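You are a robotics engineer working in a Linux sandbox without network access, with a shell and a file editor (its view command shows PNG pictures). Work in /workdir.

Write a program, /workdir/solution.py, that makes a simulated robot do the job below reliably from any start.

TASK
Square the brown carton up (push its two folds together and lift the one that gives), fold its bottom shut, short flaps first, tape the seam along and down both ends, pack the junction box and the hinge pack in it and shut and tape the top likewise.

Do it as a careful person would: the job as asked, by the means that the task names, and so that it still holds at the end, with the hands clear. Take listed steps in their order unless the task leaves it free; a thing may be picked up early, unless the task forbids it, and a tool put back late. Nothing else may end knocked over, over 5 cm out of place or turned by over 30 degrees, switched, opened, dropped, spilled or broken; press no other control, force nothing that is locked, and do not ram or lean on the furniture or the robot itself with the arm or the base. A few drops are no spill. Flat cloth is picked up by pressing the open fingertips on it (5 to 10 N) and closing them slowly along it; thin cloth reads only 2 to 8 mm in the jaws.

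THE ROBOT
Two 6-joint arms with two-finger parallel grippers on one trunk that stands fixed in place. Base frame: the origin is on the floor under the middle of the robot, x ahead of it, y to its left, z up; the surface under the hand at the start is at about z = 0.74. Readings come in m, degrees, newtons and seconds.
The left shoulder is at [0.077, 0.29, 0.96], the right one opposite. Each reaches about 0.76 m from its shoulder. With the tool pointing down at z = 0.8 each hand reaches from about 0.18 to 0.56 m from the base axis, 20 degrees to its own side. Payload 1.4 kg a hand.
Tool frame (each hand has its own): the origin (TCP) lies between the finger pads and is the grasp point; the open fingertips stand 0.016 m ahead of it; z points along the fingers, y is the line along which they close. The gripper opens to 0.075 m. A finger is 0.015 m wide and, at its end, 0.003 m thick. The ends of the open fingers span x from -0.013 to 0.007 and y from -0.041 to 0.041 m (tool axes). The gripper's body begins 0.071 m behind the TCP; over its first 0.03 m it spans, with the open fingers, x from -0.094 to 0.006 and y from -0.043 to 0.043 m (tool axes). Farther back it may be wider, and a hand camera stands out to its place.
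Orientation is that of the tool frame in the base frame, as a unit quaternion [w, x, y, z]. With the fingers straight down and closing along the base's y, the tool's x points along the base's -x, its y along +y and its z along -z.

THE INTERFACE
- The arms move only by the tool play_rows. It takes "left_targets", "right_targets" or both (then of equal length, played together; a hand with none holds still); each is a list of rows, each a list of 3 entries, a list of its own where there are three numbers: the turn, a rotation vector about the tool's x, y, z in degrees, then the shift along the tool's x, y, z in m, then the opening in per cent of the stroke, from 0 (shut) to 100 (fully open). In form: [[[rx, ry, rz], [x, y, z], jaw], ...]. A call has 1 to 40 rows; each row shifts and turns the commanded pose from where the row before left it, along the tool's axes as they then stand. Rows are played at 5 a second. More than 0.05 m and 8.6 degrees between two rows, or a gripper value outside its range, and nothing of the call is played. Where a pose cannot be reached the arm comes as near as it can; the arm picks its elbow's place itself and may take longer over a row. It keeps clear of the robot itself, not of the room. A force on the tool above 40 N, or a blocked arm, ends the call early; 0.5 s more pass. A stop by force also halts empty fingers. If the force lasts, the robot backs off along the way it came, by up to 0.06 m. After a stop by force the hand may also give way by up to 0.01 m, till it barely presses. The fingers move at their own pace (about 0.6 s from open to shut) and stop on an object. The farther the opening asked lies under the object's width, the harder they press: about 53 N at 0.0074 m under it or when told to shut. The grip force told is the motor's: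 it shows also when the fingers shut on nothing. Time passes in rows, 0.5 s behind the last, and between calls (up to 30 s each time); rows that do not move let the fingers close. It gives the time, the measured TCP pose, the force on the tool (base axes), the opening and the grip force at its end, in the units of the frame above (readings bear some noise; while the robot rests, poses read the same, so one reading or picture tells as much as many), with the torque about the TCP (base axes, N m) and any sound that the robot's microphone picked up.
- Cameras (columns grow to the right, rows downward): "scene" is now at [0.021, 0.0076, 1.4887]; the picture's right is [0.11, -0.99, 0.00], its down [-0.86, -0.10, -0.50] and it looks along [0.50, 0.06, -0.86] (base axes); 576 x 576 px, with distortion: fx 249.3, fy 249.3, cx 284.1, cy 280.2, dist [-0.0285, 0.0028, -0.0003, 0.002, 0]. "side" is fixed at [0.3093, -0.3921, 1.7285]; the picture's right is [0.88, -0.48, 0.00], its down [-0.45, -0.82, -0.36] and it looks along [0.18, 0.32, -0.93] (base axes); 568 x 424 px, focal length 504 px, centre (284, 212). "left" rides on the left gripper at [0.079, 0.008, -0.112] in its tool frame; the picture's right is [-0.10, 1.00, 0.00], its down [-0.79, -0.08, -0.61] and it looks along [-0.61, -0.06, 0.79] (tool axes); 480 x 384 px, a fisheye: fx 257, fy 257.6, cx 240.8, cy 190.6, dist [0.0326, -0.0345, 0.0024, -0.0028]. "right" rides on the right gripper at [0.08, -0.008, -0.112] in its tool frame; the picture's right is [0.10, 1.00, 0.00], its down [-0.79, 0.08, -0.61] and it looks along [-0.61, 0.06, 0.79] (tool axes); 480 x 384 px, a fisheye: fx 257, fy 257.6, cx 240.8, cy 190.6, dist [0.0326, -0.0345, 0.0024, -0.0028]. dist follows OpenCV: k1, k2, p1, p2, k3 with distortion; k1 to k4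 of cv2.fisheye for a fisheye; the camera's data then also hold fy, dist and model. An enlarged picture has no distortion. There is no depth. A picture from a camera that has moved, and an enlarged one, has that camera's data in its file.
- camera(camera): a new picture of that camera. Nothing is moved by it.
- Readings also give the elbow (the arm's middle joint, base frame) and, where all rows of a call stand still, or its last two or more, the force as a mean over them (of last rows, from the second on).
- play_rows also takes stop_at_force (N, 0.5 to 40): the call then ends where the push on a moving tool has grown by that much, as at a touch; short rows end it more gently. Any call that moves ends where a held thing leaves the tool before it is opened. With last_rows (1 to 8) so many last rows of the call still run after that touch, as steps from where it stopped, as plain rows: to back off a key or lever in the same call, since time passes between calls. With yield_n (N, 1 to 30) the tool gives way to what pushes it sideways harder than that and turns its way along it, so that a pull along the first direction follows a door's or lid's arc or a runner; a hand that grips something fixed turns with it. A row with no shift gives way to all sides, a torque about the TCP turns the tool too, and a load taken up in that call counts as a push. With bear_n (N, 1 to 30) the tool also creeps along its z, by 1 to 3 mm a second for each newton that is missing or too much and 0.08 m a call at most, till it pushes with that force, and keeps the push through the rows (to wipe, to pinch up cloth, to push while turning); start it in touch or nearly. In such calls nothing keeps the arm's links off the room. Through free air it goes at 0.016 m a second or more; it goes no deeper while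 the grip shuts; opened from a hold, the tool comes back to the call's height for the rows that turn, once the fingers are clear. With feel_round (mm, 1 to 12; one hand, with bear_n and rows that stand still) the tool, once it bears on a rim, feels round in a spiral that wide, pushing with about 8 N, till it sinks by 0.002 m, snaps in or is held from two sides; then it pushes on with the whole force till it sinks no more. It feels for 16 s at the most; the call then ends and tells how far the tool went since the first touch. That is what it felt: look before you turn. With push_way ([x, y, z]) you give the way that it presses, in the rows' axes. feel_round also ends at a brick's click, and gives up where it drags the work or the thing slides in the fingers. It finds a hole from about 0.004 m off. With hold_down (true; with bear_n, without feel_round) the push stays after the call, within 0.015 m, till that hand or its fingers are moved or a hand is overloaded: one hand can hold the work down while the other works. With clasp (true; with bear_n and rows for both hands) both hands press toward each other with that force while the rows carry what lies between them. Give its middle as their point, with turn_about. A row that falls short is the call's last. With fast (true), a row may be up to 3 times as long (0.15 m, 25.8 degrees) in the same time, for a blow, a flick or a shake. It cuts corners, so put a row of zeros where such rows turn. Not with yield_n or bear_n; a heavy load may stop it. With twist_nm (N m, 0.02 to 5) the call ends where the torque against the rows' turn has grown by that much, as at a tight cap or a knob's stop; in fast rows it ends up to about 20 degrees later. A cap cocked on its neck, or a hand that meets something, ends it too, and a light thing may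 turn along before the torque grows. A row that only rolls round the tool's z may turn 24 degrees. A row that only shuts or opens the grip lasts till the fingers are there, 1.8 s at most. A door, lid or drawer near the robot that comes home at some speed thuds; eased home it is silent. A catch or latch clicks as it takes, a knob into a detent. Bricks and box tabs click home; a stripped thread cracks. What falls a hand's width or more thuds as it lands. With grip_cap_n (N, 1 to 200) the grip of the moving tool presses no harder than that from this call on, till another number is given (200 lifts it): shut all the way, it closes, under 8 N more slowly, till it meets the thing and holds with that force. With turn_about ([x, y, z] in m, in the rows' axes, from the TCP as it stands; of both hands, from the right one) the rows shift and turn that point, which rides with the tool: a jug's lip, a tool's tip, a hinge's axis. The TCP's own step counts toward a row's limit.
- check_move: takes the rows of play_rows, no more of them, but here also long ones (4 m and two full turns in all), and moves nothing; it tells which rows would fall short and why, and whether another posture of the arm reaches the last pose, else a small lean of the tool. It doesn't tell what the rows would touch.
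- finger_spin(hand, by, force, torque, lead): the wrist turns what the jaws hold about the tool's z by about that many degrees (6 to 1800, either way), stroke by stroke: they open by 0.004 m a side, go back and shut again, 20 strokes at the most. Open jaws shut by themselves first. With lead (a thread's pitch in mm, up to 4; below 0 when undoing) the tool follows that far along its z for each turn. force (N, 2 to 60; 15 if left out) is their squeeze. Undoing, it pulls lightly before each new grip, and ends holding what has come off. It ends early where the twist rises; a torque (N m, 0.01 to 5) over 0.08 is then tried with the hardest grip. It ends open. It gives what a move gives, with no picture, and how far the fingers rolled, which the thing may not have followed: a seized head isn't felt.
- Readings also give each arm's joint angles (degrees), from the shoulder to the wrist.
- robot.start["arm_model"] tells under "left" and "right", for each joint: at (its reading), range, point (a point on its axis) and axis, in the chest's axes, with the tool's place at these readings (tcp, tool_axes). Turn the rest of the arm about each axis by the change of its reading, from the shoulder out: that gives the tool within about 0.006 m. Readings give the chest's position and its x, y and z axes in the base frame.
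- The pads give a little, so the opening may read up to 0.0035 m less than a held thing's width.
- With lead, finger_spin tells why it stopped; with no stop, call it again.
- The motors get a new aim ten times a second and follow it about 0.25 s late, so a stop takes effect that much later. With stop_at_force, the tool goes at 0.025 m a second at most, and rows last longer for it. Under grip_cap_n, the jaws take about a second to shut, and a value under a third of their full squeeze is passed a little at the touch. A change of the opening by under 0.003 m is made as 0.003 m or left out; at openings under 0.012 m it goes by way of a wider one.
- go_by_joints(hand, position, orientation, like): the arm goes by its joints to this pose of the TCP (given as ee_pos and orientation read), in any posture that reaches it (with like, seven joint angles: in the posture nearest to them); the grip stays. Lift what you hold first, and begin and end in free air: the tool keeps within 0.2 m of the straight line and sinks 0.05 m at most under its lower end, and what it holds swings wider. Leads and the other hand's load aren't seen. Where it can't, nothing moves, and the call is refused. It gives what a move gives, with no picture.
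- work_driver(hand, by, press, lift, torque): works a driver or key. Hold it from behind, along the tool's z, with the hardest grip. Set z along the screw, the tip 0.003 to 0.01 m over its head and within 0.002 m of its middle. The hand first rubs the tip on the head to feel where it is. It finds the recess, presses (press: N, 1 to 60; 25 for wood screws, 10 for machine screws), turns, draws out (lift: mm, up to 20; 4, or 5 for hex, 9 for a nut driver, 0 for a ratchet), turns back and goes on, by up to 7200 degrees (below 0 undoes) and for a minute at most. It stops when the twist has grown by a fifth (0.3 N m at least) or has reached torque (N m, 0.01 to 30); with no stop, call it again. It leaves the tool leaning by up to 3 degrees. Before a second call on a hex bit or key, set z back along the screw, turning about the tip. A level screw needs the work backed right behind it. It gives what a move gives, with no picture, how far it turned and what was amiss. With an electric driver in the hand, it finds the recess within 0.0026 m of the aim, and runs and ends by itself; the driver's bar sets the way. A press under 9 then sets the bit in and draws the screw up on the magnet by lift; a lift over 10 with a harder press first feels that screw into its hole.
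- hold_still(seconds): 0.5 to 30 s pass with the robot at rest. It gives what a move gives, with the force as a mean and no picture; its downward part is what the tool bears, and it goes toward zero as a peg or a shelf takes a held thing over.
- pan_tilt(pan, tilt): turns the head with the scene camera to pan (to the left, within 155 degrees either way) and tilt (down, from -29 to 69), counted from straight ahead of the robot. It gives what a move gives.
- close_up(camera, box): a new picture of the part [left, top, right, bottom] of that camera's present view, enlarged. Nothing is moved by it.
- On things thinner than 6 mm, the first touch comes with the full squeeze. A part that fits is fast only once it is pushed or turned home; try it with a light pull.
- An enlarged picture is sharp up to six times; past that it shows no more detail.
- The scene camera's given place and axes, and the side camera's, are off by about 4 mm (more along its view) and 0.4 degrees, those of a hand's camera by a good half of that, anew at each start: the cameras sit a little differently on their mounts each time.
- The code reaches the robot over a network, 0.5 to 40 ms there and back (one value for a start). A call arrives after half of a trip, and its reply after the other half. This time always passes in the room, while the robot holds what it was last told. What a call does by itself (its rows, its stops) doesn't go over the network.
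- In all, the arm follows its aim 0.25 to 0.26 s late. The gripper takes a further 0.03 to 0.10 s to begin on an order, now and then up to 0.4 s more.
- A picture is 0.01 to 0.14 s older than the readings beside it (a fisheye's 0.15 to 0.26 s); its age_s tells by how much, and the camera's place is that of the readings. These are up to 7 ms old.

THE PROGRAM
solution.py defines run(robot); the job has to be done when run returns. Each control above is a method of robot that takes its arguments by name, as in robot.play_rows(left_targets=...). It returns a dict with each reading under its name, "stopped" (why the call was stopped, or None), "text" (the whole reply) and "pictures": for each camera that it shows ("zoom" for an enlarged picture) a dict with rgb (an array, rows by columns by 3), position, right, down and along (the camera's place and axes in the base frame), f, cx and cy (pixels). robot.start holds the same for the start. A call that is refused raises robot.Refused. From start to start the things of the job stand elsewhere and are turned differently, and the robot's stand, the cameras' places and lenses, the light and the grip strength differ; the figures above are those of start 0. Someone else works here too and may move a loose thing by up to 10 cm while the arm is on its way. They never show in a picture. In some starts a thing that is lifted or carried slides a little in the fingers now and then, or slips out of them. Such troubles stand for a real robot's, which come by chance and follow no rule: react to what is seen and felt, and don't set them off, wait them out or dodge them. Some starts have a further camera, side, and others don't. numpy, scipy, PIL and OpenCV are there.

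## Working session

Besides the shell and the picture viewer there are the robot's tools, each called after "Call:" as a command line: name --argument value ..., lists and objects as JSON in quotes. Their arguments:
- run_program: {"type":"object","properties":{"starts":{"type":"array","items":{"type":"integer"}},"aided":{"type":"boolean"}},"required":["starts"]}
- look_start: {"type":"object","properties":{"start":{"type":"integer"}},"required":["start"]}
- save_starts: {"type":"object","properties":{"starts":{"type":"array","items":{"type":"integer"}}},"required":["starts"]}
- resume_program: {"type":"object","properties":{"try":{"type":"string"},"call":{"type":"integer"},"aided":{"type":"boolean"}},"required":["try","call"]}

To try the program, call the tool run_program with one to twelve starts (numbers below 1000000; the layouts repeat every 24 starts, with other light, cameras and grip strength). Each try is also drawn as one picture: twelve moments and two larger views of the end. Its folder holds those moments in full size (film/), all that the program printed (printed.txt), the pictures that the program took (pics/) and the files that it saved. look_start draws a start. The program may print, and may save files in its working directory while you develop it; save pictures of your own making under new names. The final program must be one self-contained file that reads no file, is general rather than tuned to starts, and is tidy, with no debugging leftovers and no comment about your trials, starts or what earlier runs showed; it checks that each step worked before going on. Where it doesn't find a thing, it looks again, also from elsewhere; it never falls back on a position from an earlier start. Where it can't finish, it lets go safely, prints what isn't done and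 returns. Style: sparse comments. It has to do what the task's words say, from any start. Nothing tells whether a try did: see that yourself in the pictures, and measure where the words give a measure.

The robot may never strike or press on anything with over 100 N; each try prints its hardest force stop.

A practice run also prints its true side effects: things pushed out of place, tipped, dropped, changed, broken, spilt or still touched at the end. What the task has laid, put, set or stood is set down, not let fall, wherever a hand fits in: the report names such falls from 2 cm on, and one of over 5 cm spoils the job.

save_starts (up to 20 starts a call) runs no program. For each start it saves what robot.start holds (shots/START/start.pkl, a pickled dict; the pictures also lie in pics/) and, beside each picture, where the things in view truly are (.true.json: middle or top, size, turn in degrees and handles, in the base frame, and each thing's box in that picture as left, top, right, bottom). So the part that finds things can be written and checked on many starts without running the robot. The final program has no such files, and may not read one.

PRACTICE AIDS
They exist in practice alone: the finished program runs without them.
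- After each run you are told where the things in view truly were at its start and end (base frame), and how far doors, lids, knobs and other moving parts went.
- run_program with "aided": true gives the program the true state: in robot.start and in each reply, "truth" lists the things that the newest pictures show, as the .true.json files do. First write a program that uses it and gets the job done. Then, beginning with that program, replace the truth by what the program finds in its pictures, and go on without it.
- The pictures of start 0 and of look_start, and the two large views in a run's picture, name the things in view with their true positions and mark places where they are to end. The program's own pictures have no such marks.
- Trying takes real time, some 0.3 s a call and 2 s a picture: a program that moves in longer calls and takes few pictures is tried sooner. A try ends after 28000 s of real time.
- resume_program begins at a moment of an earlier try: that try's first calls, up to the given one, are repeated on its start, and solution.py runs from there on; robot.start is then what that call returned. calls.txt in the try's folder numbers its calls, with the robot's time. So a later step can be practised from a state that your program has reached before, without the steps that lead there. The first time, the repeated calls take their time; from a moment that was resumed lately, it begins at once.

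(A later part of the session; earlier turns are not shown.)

```bash
cd /workdir && wc -l src/*.py && cat src/kin.py src/plan.py src/box.py
```

```text
  116 src/bot.py
   26 src/box.py
  221 src/dev.py
  218 src/eye.py
  177 src/job.py
  145 src/kin.py
   95 src/plan.py
  600 src/work.py
 1598 total
import numpy as np
import cv2
from scipy.spatial.transform import Rotation
from scipy.optimize import least_squares, minimize

X, Y, Z = np.eye(3)
BASE = {"left": np.array([0.06, 0.3, 0.96]), "right": np.array([0.06, -0.3, 0.96])}
UPPER, FORE, FORE_BEND, WRIST = 0.264, np.hypot(0.245, 0.06), np.arctan2(0.06, 0.245), 0.074
REACH = UPPER + FORE - 0.006
TCP = np.array([0.044, 0.0, 0.1663])
LOW = np.radians([-148, -88, -66, -88, -88, -118])
HIGH = np.radians([148, 118, 85, 88, 88, 118])
AMID = np.array([0.4, 0, 0.1])
FLANGE = np.array([[0.0, 0, 1], [0, 1, 0], [-1, 0, 0]])


def vec(*a):
    return np.array(a, float)


def unit(v):
    v = np.asarray(v, float)
    return v / np.linalg.norm(v)


def expm(w):
    return cv2.Rodrigues(np.asarray(w, float))[0]


def logm(R):
    return Rotation.from_matrix(R).as_rotvec()


def rot(axis, deg):
    return expm(unit(axis) * np.radians(deg))


def pose(p=(0, 0, 0), R=None):
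    T = np.eye(4)
    T[:3, 3] = p
    if R is not None:
        T[:3, :3] = R
    return T


def inv(T):
    return pose(-T[:3, :3].T @ T[:3, 3], T[:3, :3].T)


def at(T, p):
    return np.asarray(p, float) @ T[:3, :3].T + T[:3, 3]


def heading(v):
    return np.degrees(np.arctan2(v[1], v[0]))


def shifted(T, d):
    return pose(T[:3, 3] + d, T[:3, :3])


def blend(A, B, t):
    R = A[:3, :3] @ expm(t * logm(A[:3, :3].T @ B[:3, :3]))
    return pose(A[:3, 3] + t * (B[:3, 3] - A[:3, 3]), R)


def frame(z, y):
    z = unit(z)
    x = unit(np.cross(y, z))
    return np.column_stack([x, np.cross(z, x), z])


def wrap(deg, period=360):
    return (deg + period / 2) % period - period / 2


def chain(side, q):
    """Joint origins, joint axes and the tool pose at joint angles q."""
    R = expm(Z * q[0])
    p = BASE[side]
    points, axes = [p], [Z]
    for step, axis, angle in (((0.02, 0, 0), Y, q[1]), ((0, 0, UPPER), Y, q[2]), ((0.245, 0, 0.06), Y, q[3]),
                              ((WRIST, 0, 0), -Z, q[4]), ((0, 0, 0), X, q[5])):
        p = p + R @ step
        points.append(p)
        axes.append(R @ axis)
        R = R @ expm(axis * angle)
    R = R @ FLANGE
    return np.array(points), np.array(axes), pose(p + R @ TCP, R)


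def fk(side, q):
    return chain(side, q)[2]


def ik(side, T):
    """Elbow-up joint angles for tool poses, and their least distance from a limit in degrees."""
    w = T[..., :3, 3] - T[..., :3, :3] @ TCP - BASE[side]
    yaw = np.arctan2(w[..., 1], w[..., 0])
    R, c, s = T[..., :3, :3] @ FLANGE.T, np.cos(yaw)[..., None], np.sin(yaw)[..., None]
    ahead, aside = c * R[..., 0, :] + s * R[..., 1, :], c * R[..., 1, :] - s * R[..., 0, :]
    pitch = (np.arctan2(-R[..., 2, 0], ahead[..., 0]) + np.pi / 2) % (2 * np.pi) - np.pi / 2
    swing = -np.arcsin(np.clip(aside[..., 0], -1, 1))
    roll = np.arctan2(-aside[..., 2], aside[..., 1])
    r = np.hypot(w[..., 0], w[..., 1]) - 0.02 - WRIST * np.cos(pitch)
    h = w[..., 2] + WRIST * np.sin(pitch)
    d = np.hypot(r, h)
    elbow = np.arccos(np.clip((np.minimum(d, REACH) ** 2 - UPPER ** 2 - FORE ** 2) / (2 * UPPER * FORE), -1, 1))
    q2 = np.arctan2(r, h) - np.arctan2(FORE * np.sin(elbow), UPPER + FORE * np.cos(elbow))
    q3 = elbow + FORE_BEND - np.pi / 2
    q = np.stack([yaw, q2, q3, pitch - q2 - q3, swing, roll], -1)
    off_trunk = np.maximum(BASE[side][0] + (r + 0.02) * np.cos(yaw) - 0.2, h - 0.02)
    return q, np.minimum(np.degrees(np.minimum(q - LOW, HIGH - q)).min(-1), np.minimum(REACH - d, off_trunk) * 500)


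STIFF = vec(75, 75, 75, 9, 9, 9)
TIP = vec(0, 0, 0.016)


def tip(p, R, point=TIP):
    return pose(p - R @ point, R)


def levers(side, q, point):
    points, axes, T = chain(side, q)
    return np.cross(axes, at(T, point) - points)


def pressing(side, T, force, point=TIP):
    """The command that makes the soft joints exert `force` at a tool point while the tool stays at T."""
    q = ik(side, T)[0]
    return fk(side, q + levers(side, q, point) @ force / STIFF)


def droop(q):
    return vec(0, 0, 0, 0.018 * np.cos(q[1:4].sum()), 0, 0)


def down(yaw=0, lean=0, toward=None):
    """The tool pointing down, its camera toward the robot at yaw 0, then leaned toward a heading."""
    return rot(rot(Z, yaw if toward is None else toward) @ Y, -lean) @ rot(Z, yaw) @ frame(-Z, Y)


def arc(radius, deg):
    return radius * np.cos(np.radians(deg)), radius * np.sin(np.radians(deg))
LIMB = 0.04
CUBE = np.array([(x, y, z) for x in (-1, 1) for y in (-1, 1) for z in (-1, 1)])
ATTITUDES = np.array([down(yaw, lean, toward) for lean in range(0, 95, 10)
                      for toward in np.linspace(-180, 180, 1 + round(30 * np.sin(np.radians(lean))), endpoint=False)
                      for yaw in range(-180, 180, 15)])


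def hull(opening):
    """Points on the hand in tool axes, and the room that each should have."""
    points = []
    for s in (-1, 1):
        for d in (0.012, 0.027, 0.042, 0.058, 0.074):
            points += [(x, s * (opening / 2 + 0.003 + 0.31 * d), 0.016 - d) for x in np.linspace(0.006, -0.004 - 1.23 * d, 2 + int(d / 0.018))]
        points += [(x, s * y, z) for x in (-0.094, -0.06, -0.027, 0.006) for y in (0.015, 0.043) for z in (-0.073, -0.097)]
        points += [(x, s * 0.018, z) for x in (0.035, 0.068, 0.1) for z in (-0.107, -0.137)]
    points += [(x - 0.044, y, z) for x, y in zip(*arc(0.034, np.arange(0, 360, 60))) for z in (-0.13, -0.165, -0.195)]
    points = np.array(points)
    return points, np.minimum(0.22 * np.hypot(points[:, 0], points[:, 2] - 0.016), 0.02)


def carried(T, points):
    return points @ np.swapaxes(T[..., :3, :3], -1, -2) + T[..., None, :3, 3]


def distance(points, solids):
    least = np.full(points.shape[:-1], np.inf)
    for P, half in solids:
        d = abs(at(inv(P), points)) - half
        least = np.minimum(least, np.linalg.norm(np.maximum(d, 0), axis=-1) + np.minimum(d.max(-1), 0))
    return least


def room(T, solids, opening=0.0):
    """The hand's clearance at poses T; 1 is ample, 0 is a touch."""
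    points, need = hull(opening)
    return (distance(carried(T, points), solids) / need).min(-1)


def forearm(side, T):
    """The middles of balls of radius LIMB that fill the forearm and the wrist."""
    q = ik(side, T)[0]
    out = np.stack([np.cos(q[..., 0]), np.sin(q[..., 0]), 0 * q[..., 0]], -1)
    way = lambda pitch: out * np.cos(pitch)[..., None] - Z * np.sin(pitch)[..., None]
    elbow = BASE[side] + 0.02 * out + UPPER * way(q[..., 1] - np.pi / 2)
    fore, pitch = FORE * way(q[..., 1] + q[..., 2] - FORE_BEND), q[..., 1:4].sum(-1)
    wrist = elbow + fore + WRIST * way(pitch)
    return np.stack([elbow + t * fore for t in (0.4, 0.6, 0.8, 1)] + [wrist, wrist + 0.045 * way(pitch - np.pi / 2)], -2)


def ease(side, T, solids, opening=0.0):
    score = ik(side, T)[1] / 18
    fine = score > 0
    score[fine] = np.min([score[fine], room(T[fine], solids, opening), (distance(forearm(side, T[fine]), solids).min(-1) - LIMB) / 0.02], 0)
    return score


def clearance(side, T, solids, opening, cargo):
    points = np.r_[hull(opening)[0], [TIP + Y * opening / 2, TIP - Y * opening / 2], cargo]
    return np.minimum(distance(carried(T, points), solids).min(-1), distance(forearm(side, T), solids).min(-1) - LIMB)


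def tips(p, R, point=TIP):
    T = np.tile(np.eye(4), (len(R), 1, 1))
    T[:, :3, :3], T[:, :3, 3] = R, p - R @ point
    return T


def touch(p, normal, R):
    """The pose in which the shut fingertips touch a face at p."""
    return tip(p + normal * (abs(normal @ R) @ (0.006, 0.003, 0)), R)


def attitude(side, stations, opening=0.0, like=None, among=ATTITUDES):
    """The one attitude of the tool that best serves all (tip place, solids) stations."""
    score = np.full(len(among), 1.0)
    for p, _ in stations:
        score = np.minimum(score, ik(side, tips(p, among))[1] / 18)
    for p, solids in stations:
        fine = score > min(0.3, score.max() - 0.01)
        score[fine] = np.minimum(score[fine], room(tips(p, among[fine]), solids, opening))
        score[~fine] -= 9
    best = np.argmax(score + (0 if like is None else 0.1 * np.einsum("nij,ij->n", among, like)))
    return among[best], score[best]


def limbs(side, T, opening):
    """Clouds of points whose hulls hold the arm and the hand."""
    points, balls = hull(opening)[0], forearm(side, T)
    x, y, z = points.T
    hand = [at(T, points[part]) for part in ((z > -0.08) & (y > 0), (z > -0.08) & (y < 0), (z < -0.06) & (x < 0.01), (z < -0.1) & (x > -0.02))]
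    elbow = 3 * balls[0] - 2 * balls[1]
    return [(np.array(part)[:, None] + CUBE * pad).reshape(-1, 3)
            for parts, pad in ((hand, 0.008), (([BASE[side], elbow], [elbow, balls[3]], balls[3:]), LIMB)) for part in parts]




LONG, SHORT, FLAP, BOARD = 0.2, 0.14, 0.0714, 0.0035
CREASES = (0.0456, 0.0418)
HEIGHT = CREASES[0] + BOARD / 2


def boards(angle, flaps):
    """The carton's walls, bottom flaps and top flaps as (pose, half sizes); x runs along a long wall, y from bottom to top."""
    c, s = arc(SHORT, angle)
    a, b = vec(-LONG - c, 0, -SHORT) / 2, vec(LONG - c, 0, -SHORT) / 2
    ring = [a, b, b + vec(c, 0, s), a + vec(c, 0, s), a]
    walls, lids = [], []
    for i in range(4):
        along = unit(ring[i + 1] - ring[i])
        W = pose((ring[i] + ring[i + 1]) / 2, frame(np.cross(along, Y), Y)) @ pose(-Z * BOARD / 2)
        walls.append((W, vec((LONG, SHORT)[i % 2] / 2, CREASES[i % 2], BOARD / 2)))
    for i, bend in enumerate(flaps):
        (W, half), end = walls[i % 4], 1 if i > 3 else -1
        lids.append((W @ pose(Y * end * half[1], rot(X, end * bend)) @ pose(Y * end * FLAP / 2), vec(half[0] - 0.003, FLAP / 2, BOARD / 2)))
    return walls + lids


def upended(K, angle, flaps):
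    """The same carton, its other end counted as the top."""
    return K @ pose(R=rot(Z, 180)), 180 - angle, flaps[[4, 7, 6, 5, 0, 3, 2, 1]]
```

```bash
cd /workdir && cat src/bot.py src/job.py
```

```text
import re
SIDES = ("left", "right")


def friction(q):
    weight = 0.92 * np.sin(q[1]) + 0.58 * np.cos(q[1] + q[2] - FORE_BEND) + 0.15 * np.cos(q[1:4].sum())
    return np.radians([0.28, 0.21 + abs(weight), 0.85, 1.0, 0.8, 0.8])


class Halt(Exception):
    pass


class Bot:
    def __init__(self, robot):
        self.robot = robot
        self.last = robot.start
        self.errors = {s: np.zeros(18) for s in SIDES}
        self.cmd = {s: self.hand(s) for s in SIDES}
        self.sent = {s: self.read(s) for s in SIDES}
        self.drag = {s: np.zeros(6) for s in SIDES}
        self.jaw = {s: 100.0 for s in SIDES}
        self.load = {s: (0.0, TIP) for s in SIDES}
        self.cargo = {s: np.zeros((0, 3)) for s in SIDES}

    def read(self, side):
        w, x, y, z = self.last[side + "_orientation"]
        return pose(self.last[side + "_ee_pos"], Rotation.from_quat([x, y, z, w]).as_matrix())

    def hand(self, side):
        return truer(side, ik(side, self.read(side))[0], self.errors[side])

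    def opening(self, side):
        return self.last[side + "_opening"]

    def force(self, side):
        return vec(*self.last.get(side + "_mean force", self.last[side + "_force"]))

    def line(self, side, *goals, speed=0.12, spin=35, start=None):
        path, A = [], self.cmd[side] if start is None else start
        for B in goals:
            n = int(np.ceil(max(np.linalg.norm(B[:3, 3] - A[:3, 3]) / (0.2 * speed),
                                np.degrees(np.linalg.norm(logm(A[:3, :3].T @ B[:3, :3]))) / (0.2 * spin), 1)))
            path += [blend(A, B, (i + 1) / n) for i in range(n)]
            A = B
        return path

    def swing(self, side, B, start=None):
        A = self.cmd[side] if start is None else start
        qa, qb = ik(side, A)[0], ik(side, B)[0]
        for n in range(1, 200):
            path = [A] + [fk(side, qa + (qb - qa) * (i + 1) / n) for i in range(n - 1)] + [B]
            steps = [inv(P) @ Q for P, Q in zip(path, path[1:])]
            if all(np.linalg.norm(D[:3, 3]) < 0.04 and np.linalg.norm(logm(D[:3, :3])) < 0.13 for D in steps):
                break
        return path[1:]

    def play(self, left=None, right=None, jaws=None, rest=0, **options):
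        """Follows the paths, leading each joint by its friction. False if the call was cut short."""
        paths = {s: list(p) for s, p in zip(SIDES, (left, right)) if p is not None}
        for s, value in (jaws or {}).items():
            self.jaw[s] = float(value)
            paths.setdefault(s, [self.cmd[s]])
        state = {s: (self.cmd[s], self.sent[s], self.drag[s]) for s in paths}
        rows = []
        for i in range(max(map(len, paths.values())) + rest):
            new, parts = {}, 1
            for s, (aim, sent, drag) in state.items():
                T = paths[s][min(i, len(paths[s]) - 1)]
                q, margin = joints(s, T, self.errors[s])
                if margin < 0 and i == len(paths[s]) - 1:
                    print("!! limit", s, round(margin, 1), np.degrees(q).round(0))
                    if margin < -10: raise Halt("out of reach")
                drag = np.clip(drag + (q - joints(s, aim, self.errors[s])[0]) / 0.003, -1, 1)
                sag = levers(s, q, self.load[s][1])[:, 2] * self.load[s][0] / STIFF
                new[s] = T, fk(s, np.clip(q + sag + friction(q) * drag, LOW + 0.01, HIGH - 0.01)), drag
                D = inv(sent) @ new[s][1]
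                parts = max(parts, int(np.linalg.norm(D[:3, 3]) / 0.049) + 1, int(np.linalg.norm(logm(D[:3, :3])) / 0.148) + 1)
            rows += [{s: (blend(state[s][0], new[s][0], k / parts), blend(state[s][1], new[s][1], k / parts), new[s][2]) for s in paths}
                     for k in range(1, parts + 1)]
            state = new
        for first in range(0, len(rows), 40):
            chunk, args = rows[first:first + 40], {}
            for s in paths:
                sent = [self.sent[s]] + [row[s][1] for row in chunk]
                steps = [inv(P) @ Q for P, Q in zip(sent, sent[1:])]
                args[s + "_targets"] = [[np.degrees(logm(D[:3, :3])).tolist(), D[:3, 3].tolist(), self.jaw[s]] for D in steps]
            self.last = self.robot.play_rows(**args, **options)
            why = self.last["stopped"] or next((v for k, v in self.last.items() if "out of reach" in k), "")
            row = re.search(r"row (\d+)", why)
            for s in paths:
                self.cmd[s], self.sent[s], self.drag[s] = chunk[int(row.group(1)) - 1 if row else -1][s]
            if "now the measured" in why:
                for s in SIDES:
                    self.cmd[s], self.sent[s] = self.hand(s), self.read(s)
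                    self.drag[s] = np.zeros(6)
            self.after()
            if why:
                print("!! stopped", why)
                return False
        return True

    def after(self):
        pass

    def go(self, side, *goals, jaw=None, speed=0.12, spin=35, **options):
        return self.play(**{side: self.line(side, *goals, speed=speed, spin=spin)}, jaws=None if jaw is None else {side: jaw}, **options)

    def grip(self, side, jaw, **options):
        return self.play(jaws={side: jaw}, rest=2, **options)

    def settle(self, rounds=2, **goals):
        for _ in range(rounds):
            self.play(**{s: self.line(s, shifted(self.cmd[s], at(T, TIP) - at(self.hand(s), TIP))) for s, T in goals.items()}, rest=1)


SIGN = {"left": 1, "right": -1}
PARK = {"left": pose((0.2, 0.47, 1.0), down(50, 10)), "right": pose((0.12, -0.5, 1.0), down(-70, 10))}
SURVEY = ((0.44, 0.12, -0.28, 0.92, 0, 15, 0), (0.33, 0.12, -0.22, 0.97, -20, 30, -20), (0.36, 0.3, -0.48, 0.9, -50, 20, -50),
          (0.48, 0.28, -0.44, 0.88, -85, 5, -85), (0.5, 0.24, -0.2, 0.95, -60, 45, -10), (0.44, 0.2, -0.08, 0.9, -95, 35, -80),
          (0.5, 0.14, -0.12, 0.88, -25, 40, -30), (0.42, -0.04, -0.34, 0.9, -10, 45, -75), (0.42, 0.07, -0.33, 0.9, 55, 20, -20))
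GOODS = {"hinge pack": vec(0.085, 0.05, 0.034) / 2, "junction box": vec(0.102, 0.054, 0.042) / 2}
WHOLE = vec(0.52, -0.1, 0.74), 1.2
GUN_HEIGHT = 0.029
GUN_RED = [np.r_[CUBE * (0.0625, 0.012, 0.01), CUBE * (0.0625, 0.007, 0.015)] + X * 0.002,
           np.column_stack([*arc(0.036, np.arange(0, 360, 15)), np.zeros(24)]) + (0.126, 0.027, 0.025)]


def planar(x, z):
    return pose((x[0], x[1], z), rot(Z, x[2]))


def corners(solids):
    return [at(P, CUBE * half) for P, half in solids]


class Job:
    def __init__(self, bot):
        self.bot, self.robot = bot, bot.robot
        self.z, self.things = 0.74, {}

    def move(self, jaws=None, rest=0, **goals):
        return self.bot.play(**{s: self.bot.swing(s, T) for s, T in goals.items()}, jaws=jaws, rest=rest)

    def zoom(self, point, size):
        u, v = project(self.scene, point)
        half = size / 2 * self.scene["f"] / ((point - self.scene["position"]) @ self.scene["along"])
        box = np.clip([u - half, v - half, u + half, v + half], 0, self.pixels).round().astype(int).tolist()
        cam = self.robot.close_up(camera="scene", box=box)["pictures"]["zoom"]
        return placed({k: cam[k] for k in ("rgb", "f", "cx", "cy")}, view(self.scene))

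    def look(self, point, size):
        """An enlarged picture with masks of what stands on the bench in it."""
        cam = self.zoom(point, size)
        clear = 1 - cover(cam, corners([self.leaflet]))
        bench = cover(cam, [at(self.bench, (CUBE + (1, -1, 0)) * (0.3, 0.57, 0) + (0.005, -0.005, 0))])
        bench &= 1 - cover(cam, [part for s in SIDES for part in limbs(s, self.bot.hand(s), self.bot.opening(s))])
        return dict(cam, shade=shade(cam["rgb"]), bench=bench, **{k: mask * clear for k, mask in kinds(cam["rgb"], self.wood).items()})

    def glance(self, side):
        mount, wood = self.eyes[side]
        cam = placed(dict(self.robot.camera(camera=side)["pictures"][side].items()), self.bot.hand(side) @ mount)
        return dict(cam, **kinds(cam["rgb"], wood))

    def chart(self, top):
        """Finds the bench's near left corner and the leaflet in the top view; gives where the bench is bare."""
        self.wood = commonest(tint(top[200:480, 300:900]))
        stuff = kinds(top, self.wood)
        front = front_edge(top, stuff, vec(0.55, -0.15, self.z))
        x, y, _ = np.moveaxis(at(inv(front), grid(self.z)), -1, 0)
        wooden = np.histogram(y, np.arange(0, 1, 0.005), weights=(1 - stuff["grey"] - stuff["blue"]) * (abs(x - 0.25) < 0.25))[0]
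        end = 0.005 * np.argmax(wooden < 0.35 * wooden.max())
        self.bench, y = front @ pose(Y * end), y - end
        paper = cv2.morphologyEx(np.uint8(stuff["grey"] * (x > 0.2) * (x < 0.62) * (y < -0.02) * (y > -1.1)), cv2.MORPH_OPEN, np.ones((5, 5)))
        outline = max(cv2.findContours(paper, cv2.RETR_EXTERNAL, cv2.CHAIN_APPROX_SIMPLE)[0], key=cv2.contourArea)
        ring = [grid(self.z)[i, j] for (j, i), in cv2.approxPolyDP(cv2.convexHull(outline), 6, True)]
        a, b = max(zip(ring, np.roll(ring, -1, 0)), key=lambda edge: edge[1][1] - edge[0][1])
        self.foot = pose((a + b) / 2, rot(Z, heading(b - a) - 90))
        self.leaflet = self.foot @ pose(R=rot(Y, 27)) @ pose((0.008, 0, 0.148)), vec(0.012, np.linalg.norm(b - a) / 2 + 0.005, 0.155)
        return (stuff["wood"] > 0) & (x > 0) & (y < 0)

    def survey(self):
        bot = self.bot
        self.move(**PARK)
        self.robot.pan_tilt(pan=-10, tilt=58)
        self.scene = dict(self.robot.camera(camera="scene")["pictures"]["scene"].items())
        self.pixels = len(self.scene["rgb"])
        cams = [self.scene] + [self.zoom(vec(0.52, y, self.z), 0.55) for y in (0.2, -0.48, -0.14)]
        top = mosaic(cams, self.z)
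        bare = cv2.medianBlur(np.uint8(self.chart(top)), 9) > 0
        shots, slips = [], {s: [] for s in SIDES}
        for x, *ys, z, yaw, lean, toward in SURVEY:
            goals = {s: pose((x, y, z), down(SIGN[s] * yaw, lean, SIGN[s] * toward)) for s, y in zip(SIDES, ys)}
            near = max(0.05 - clearance(s, T, [self.leaflet], 0.075, bot.cargo[s]) for s, T in goals.items())
            self.move(rest=1, **{s: shifted(T, -X * max(near, 0) * 1.3) for s, T in goals.items()})
            for s in SIDES:
                cam = dict(self.robot.camera(camera=s)["pictures"][s].items())
                q, mount = ik(s, bot.read(s))[0], inv(bot.read(s)) @ view(cam)
                guess = placed(cam, fk(s, q + np.mean(slips[s] or [0], 0)) @ mount)
                found = locate(guess, top, self.z, bare, (30 if slips[s] else 80, 8, 3))
                if found:
                    shots.append((s, q, mount, cam, *found[1:]))
                    slips[s].append(ik(s, view(found[0]) @ inv(mount))[0] - q)
        if min(map(len, slips.values())) < 3:
            raise Halt("the hand cameras do not make out the bench")
        doubt = [max(1, np.linalg.norm(logm(fk(s, np.mean(slips[s], 0))[:3, :3] @ FLANGE.T)) / 0.055) for s in SIDES]
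        self.scene, self.z, bot.errors = calibrate(self.scene, self.z, shots, doubt)
        self.chart(mosaic([placed(cam, view(self.scene)) for cam in cams], self.z))
        self.scene.pop("rgb")
        print("calib", [len(s[4]) for s in shots], np.round(doubt, 1), "z", round(self.z, 4), [np.degrees(a[:6]).round(1) for a in bot.errors.values()]); self.shots = shots if hasattr(bot, "fake") else None
        bot.cmd = {s: bot.hand(s) for s in SIDES}
        self.eyes = {s: (nudged(mount, bot.errors[s][18:]), np.median(tint(cam["rgb"])[tuple(np.int32(pixels).T[::-1])], 0))
                     for s, _, mount, cam, _, pixels in shots[::-1]}
        self.move(**PARK)
        cam = self.look(*WHOLE)
        self.G = self.find_gun(cam)[1]
        self.carton = self.find_flat(self.look(self.find_flat(cam)[:3, 3] - Z * 0.07, 0.5)), 2, np.zeros(8)
        for name in GOODS:
            self.things[name] = self.find_good(cam, name)[1:]
            self.good(name)
        self.gun_place = self.gun()

    def find_flat(self, cam):
        shapes = corners((pose(Z * (SHORT / 2 + BOARD)) @ P, half) for P, half in boards(2, np.zeros(8)))
        weight = cam["card"] - cam["wood"]
        _, x = seek(cam, lambda x: covered(cam, at(planar(x, self.z), shapes), weight), cam["card"], Z * self.z, 0.25, range(-180, 0, 15))
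        slots = np.array([(-0.03, v, 0.011) for v in np.r_[0.055:0.11:0.005, -0.11:-0.055:0.005]])
        light = lambda x: np.min([sample(cam, at(planar(x, self.z), slots + X * u)[None])[0].mean() for u in np.arange(-0.004, 0.0041, 0.001)])
        return planar(min(x, x + (0, 0, 180), key=light), self.z + SHORT / 2 + BOARD)

    def find_good(self, cam, name):
        """The junction box is a mirror: only its top differs from the bench."""
        others = cover(cam, corners((P, half + 0.002) for n, (P, half) in self.things.items() if n != name))
        pale, best = (cam["grey"] + cam["blue"]) * cam["bench"] * (1 - others), (0,)
        weight = pale - cam["wood"] - cam["card"] + (cam["blue"] if name == "hinge pack" else 0)
        for half in (GOODS[name], GOODS[name][[0, 2, 1]]):
            def score(x):
                box = at(planar(x, self.z + half[2]), CUBE * half)
                return cv2.mean(weight, cover(cam, [box if name == "hinge pack" else box[1::2]]))[0] + contrast(cam, box[[1, 3, 7, 5, 1]])
            value, x = seek(cam, score, pale * cam["blue"] if name == "hinge pack" else pale, Z * (self.z + 1.6 * half[2]), 0.07, range(0, 180, 15), 3)
            if value > best[0]:
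                best = value, planar(x, self.z + half[2]), half
        return best

    def find_gun(self, cam):
        weight = cam["red"] - cam["wood"] - cam["tape"] - cam["card"]
        score = lambda x: covered(cam, [at(planar(x, self.z + GUN_HEIGHT), s) for s in GUN_RED], weight)
        value, x = seek(cam, score, cam["red"], vec(0.07, 0.012, self.z + 0.045), 0.2, range(-180, 180, 15))
        return value / max(cam["red"].sum(), 500), planar(x, self.z + GUN_HEIGHT)

    def find_carton(self, cam, K, angle, flaps):
        weight, posture = cam["card"] - cam["wood"], pose(Z * K[2, 3], K[:3, :3])
        shapes = at(posture, corners(boards(angle, flaps)))
        score = lambda x, shapes: covered(cam, at(planar(x, 0), shapes), weight) / cam["f"] ** 2
        _, x = seek(cam, lambda x: score(x, shapes), cam["card"], shapes.mean((0, 1)), 0.22, range(-90, 90, 15))
        x = climb(lambda x: score(x, at(posture, corners(boards(x[3], flaps)))), np.r_[x, angle], vec(0.004, 0.004, 2, 4))[1]
        mask = cover(cam, at(planar(x, 0) @ posture, corners(boards(x[3], flaps))))
        seen = (cam["card"] * mask).sum()
        return (seen - (cam["wood"] * mask).sum()) / max((cam["card"] * (cam["bench"] | mask)).sum(), 0.4 * mask.sum(), 1), planar(x, 0) @ posture, x[3], flaps

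    def search(self, name, find, point, size, enough):
        """Looks where the thing was, and failing that over the whole bench with the arms drawn aside."""
        found = find(self.look(point, size))
        if found[0] < enough or np.linalg.norm(found[1][:2, 3] - point[:2]) > size / 4:
            print("!! again", name, found[0])
            if found[0] < enough:
                self.stand_back()
                found = find(self.look(*WHOLE))
            found = find(self.look(found[1][:3, 3], size * 1.2))
            if found[0] < enough * 0.8:
                raise Halt(f"the {name} is not to be seen")
        print(f"<{name} {found[0]:.2f}>", end=" ")
        return found[1:]

    def good(self, name):
        self.things[name] = self.search(name, lambda cam: self.find_good(cam, name), self.things[name][0][:3, 3], 0.32, 1.35)
        return self.things[name]

    def gun(self):
        self.G, = self.search("tape gun", self.find_gun, at(self.G, X * 0.06), 0.45, 0.75)
        return self.G

    def see(self, *beliefs):
        """The carton's pose, the angle of its walls and those of its flaps, in whichever believed posture fits best."""
        beliefs = beliefs or [self.carton]
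        find = lambda cam: max((self.find_carton(cam, *belief) for belief in beliefs), key=lambda found: found[0])
        K, angle, flaps = self.search("carton", find, beliefs[0][0][:3, 3], 0.46, 0.85)
        if K[1, 0] > 0 and K[2, 1] > 0.7:
            K, flaps = K @ pose((0, 0, arc(SHORT, angle)[1] - SHORT), rot(Y, 180)), flaps[[2, 3, 0, 1, 6, 7, 4, 5]]
        self.carton = K, angle, flaps
        return self.carton
```

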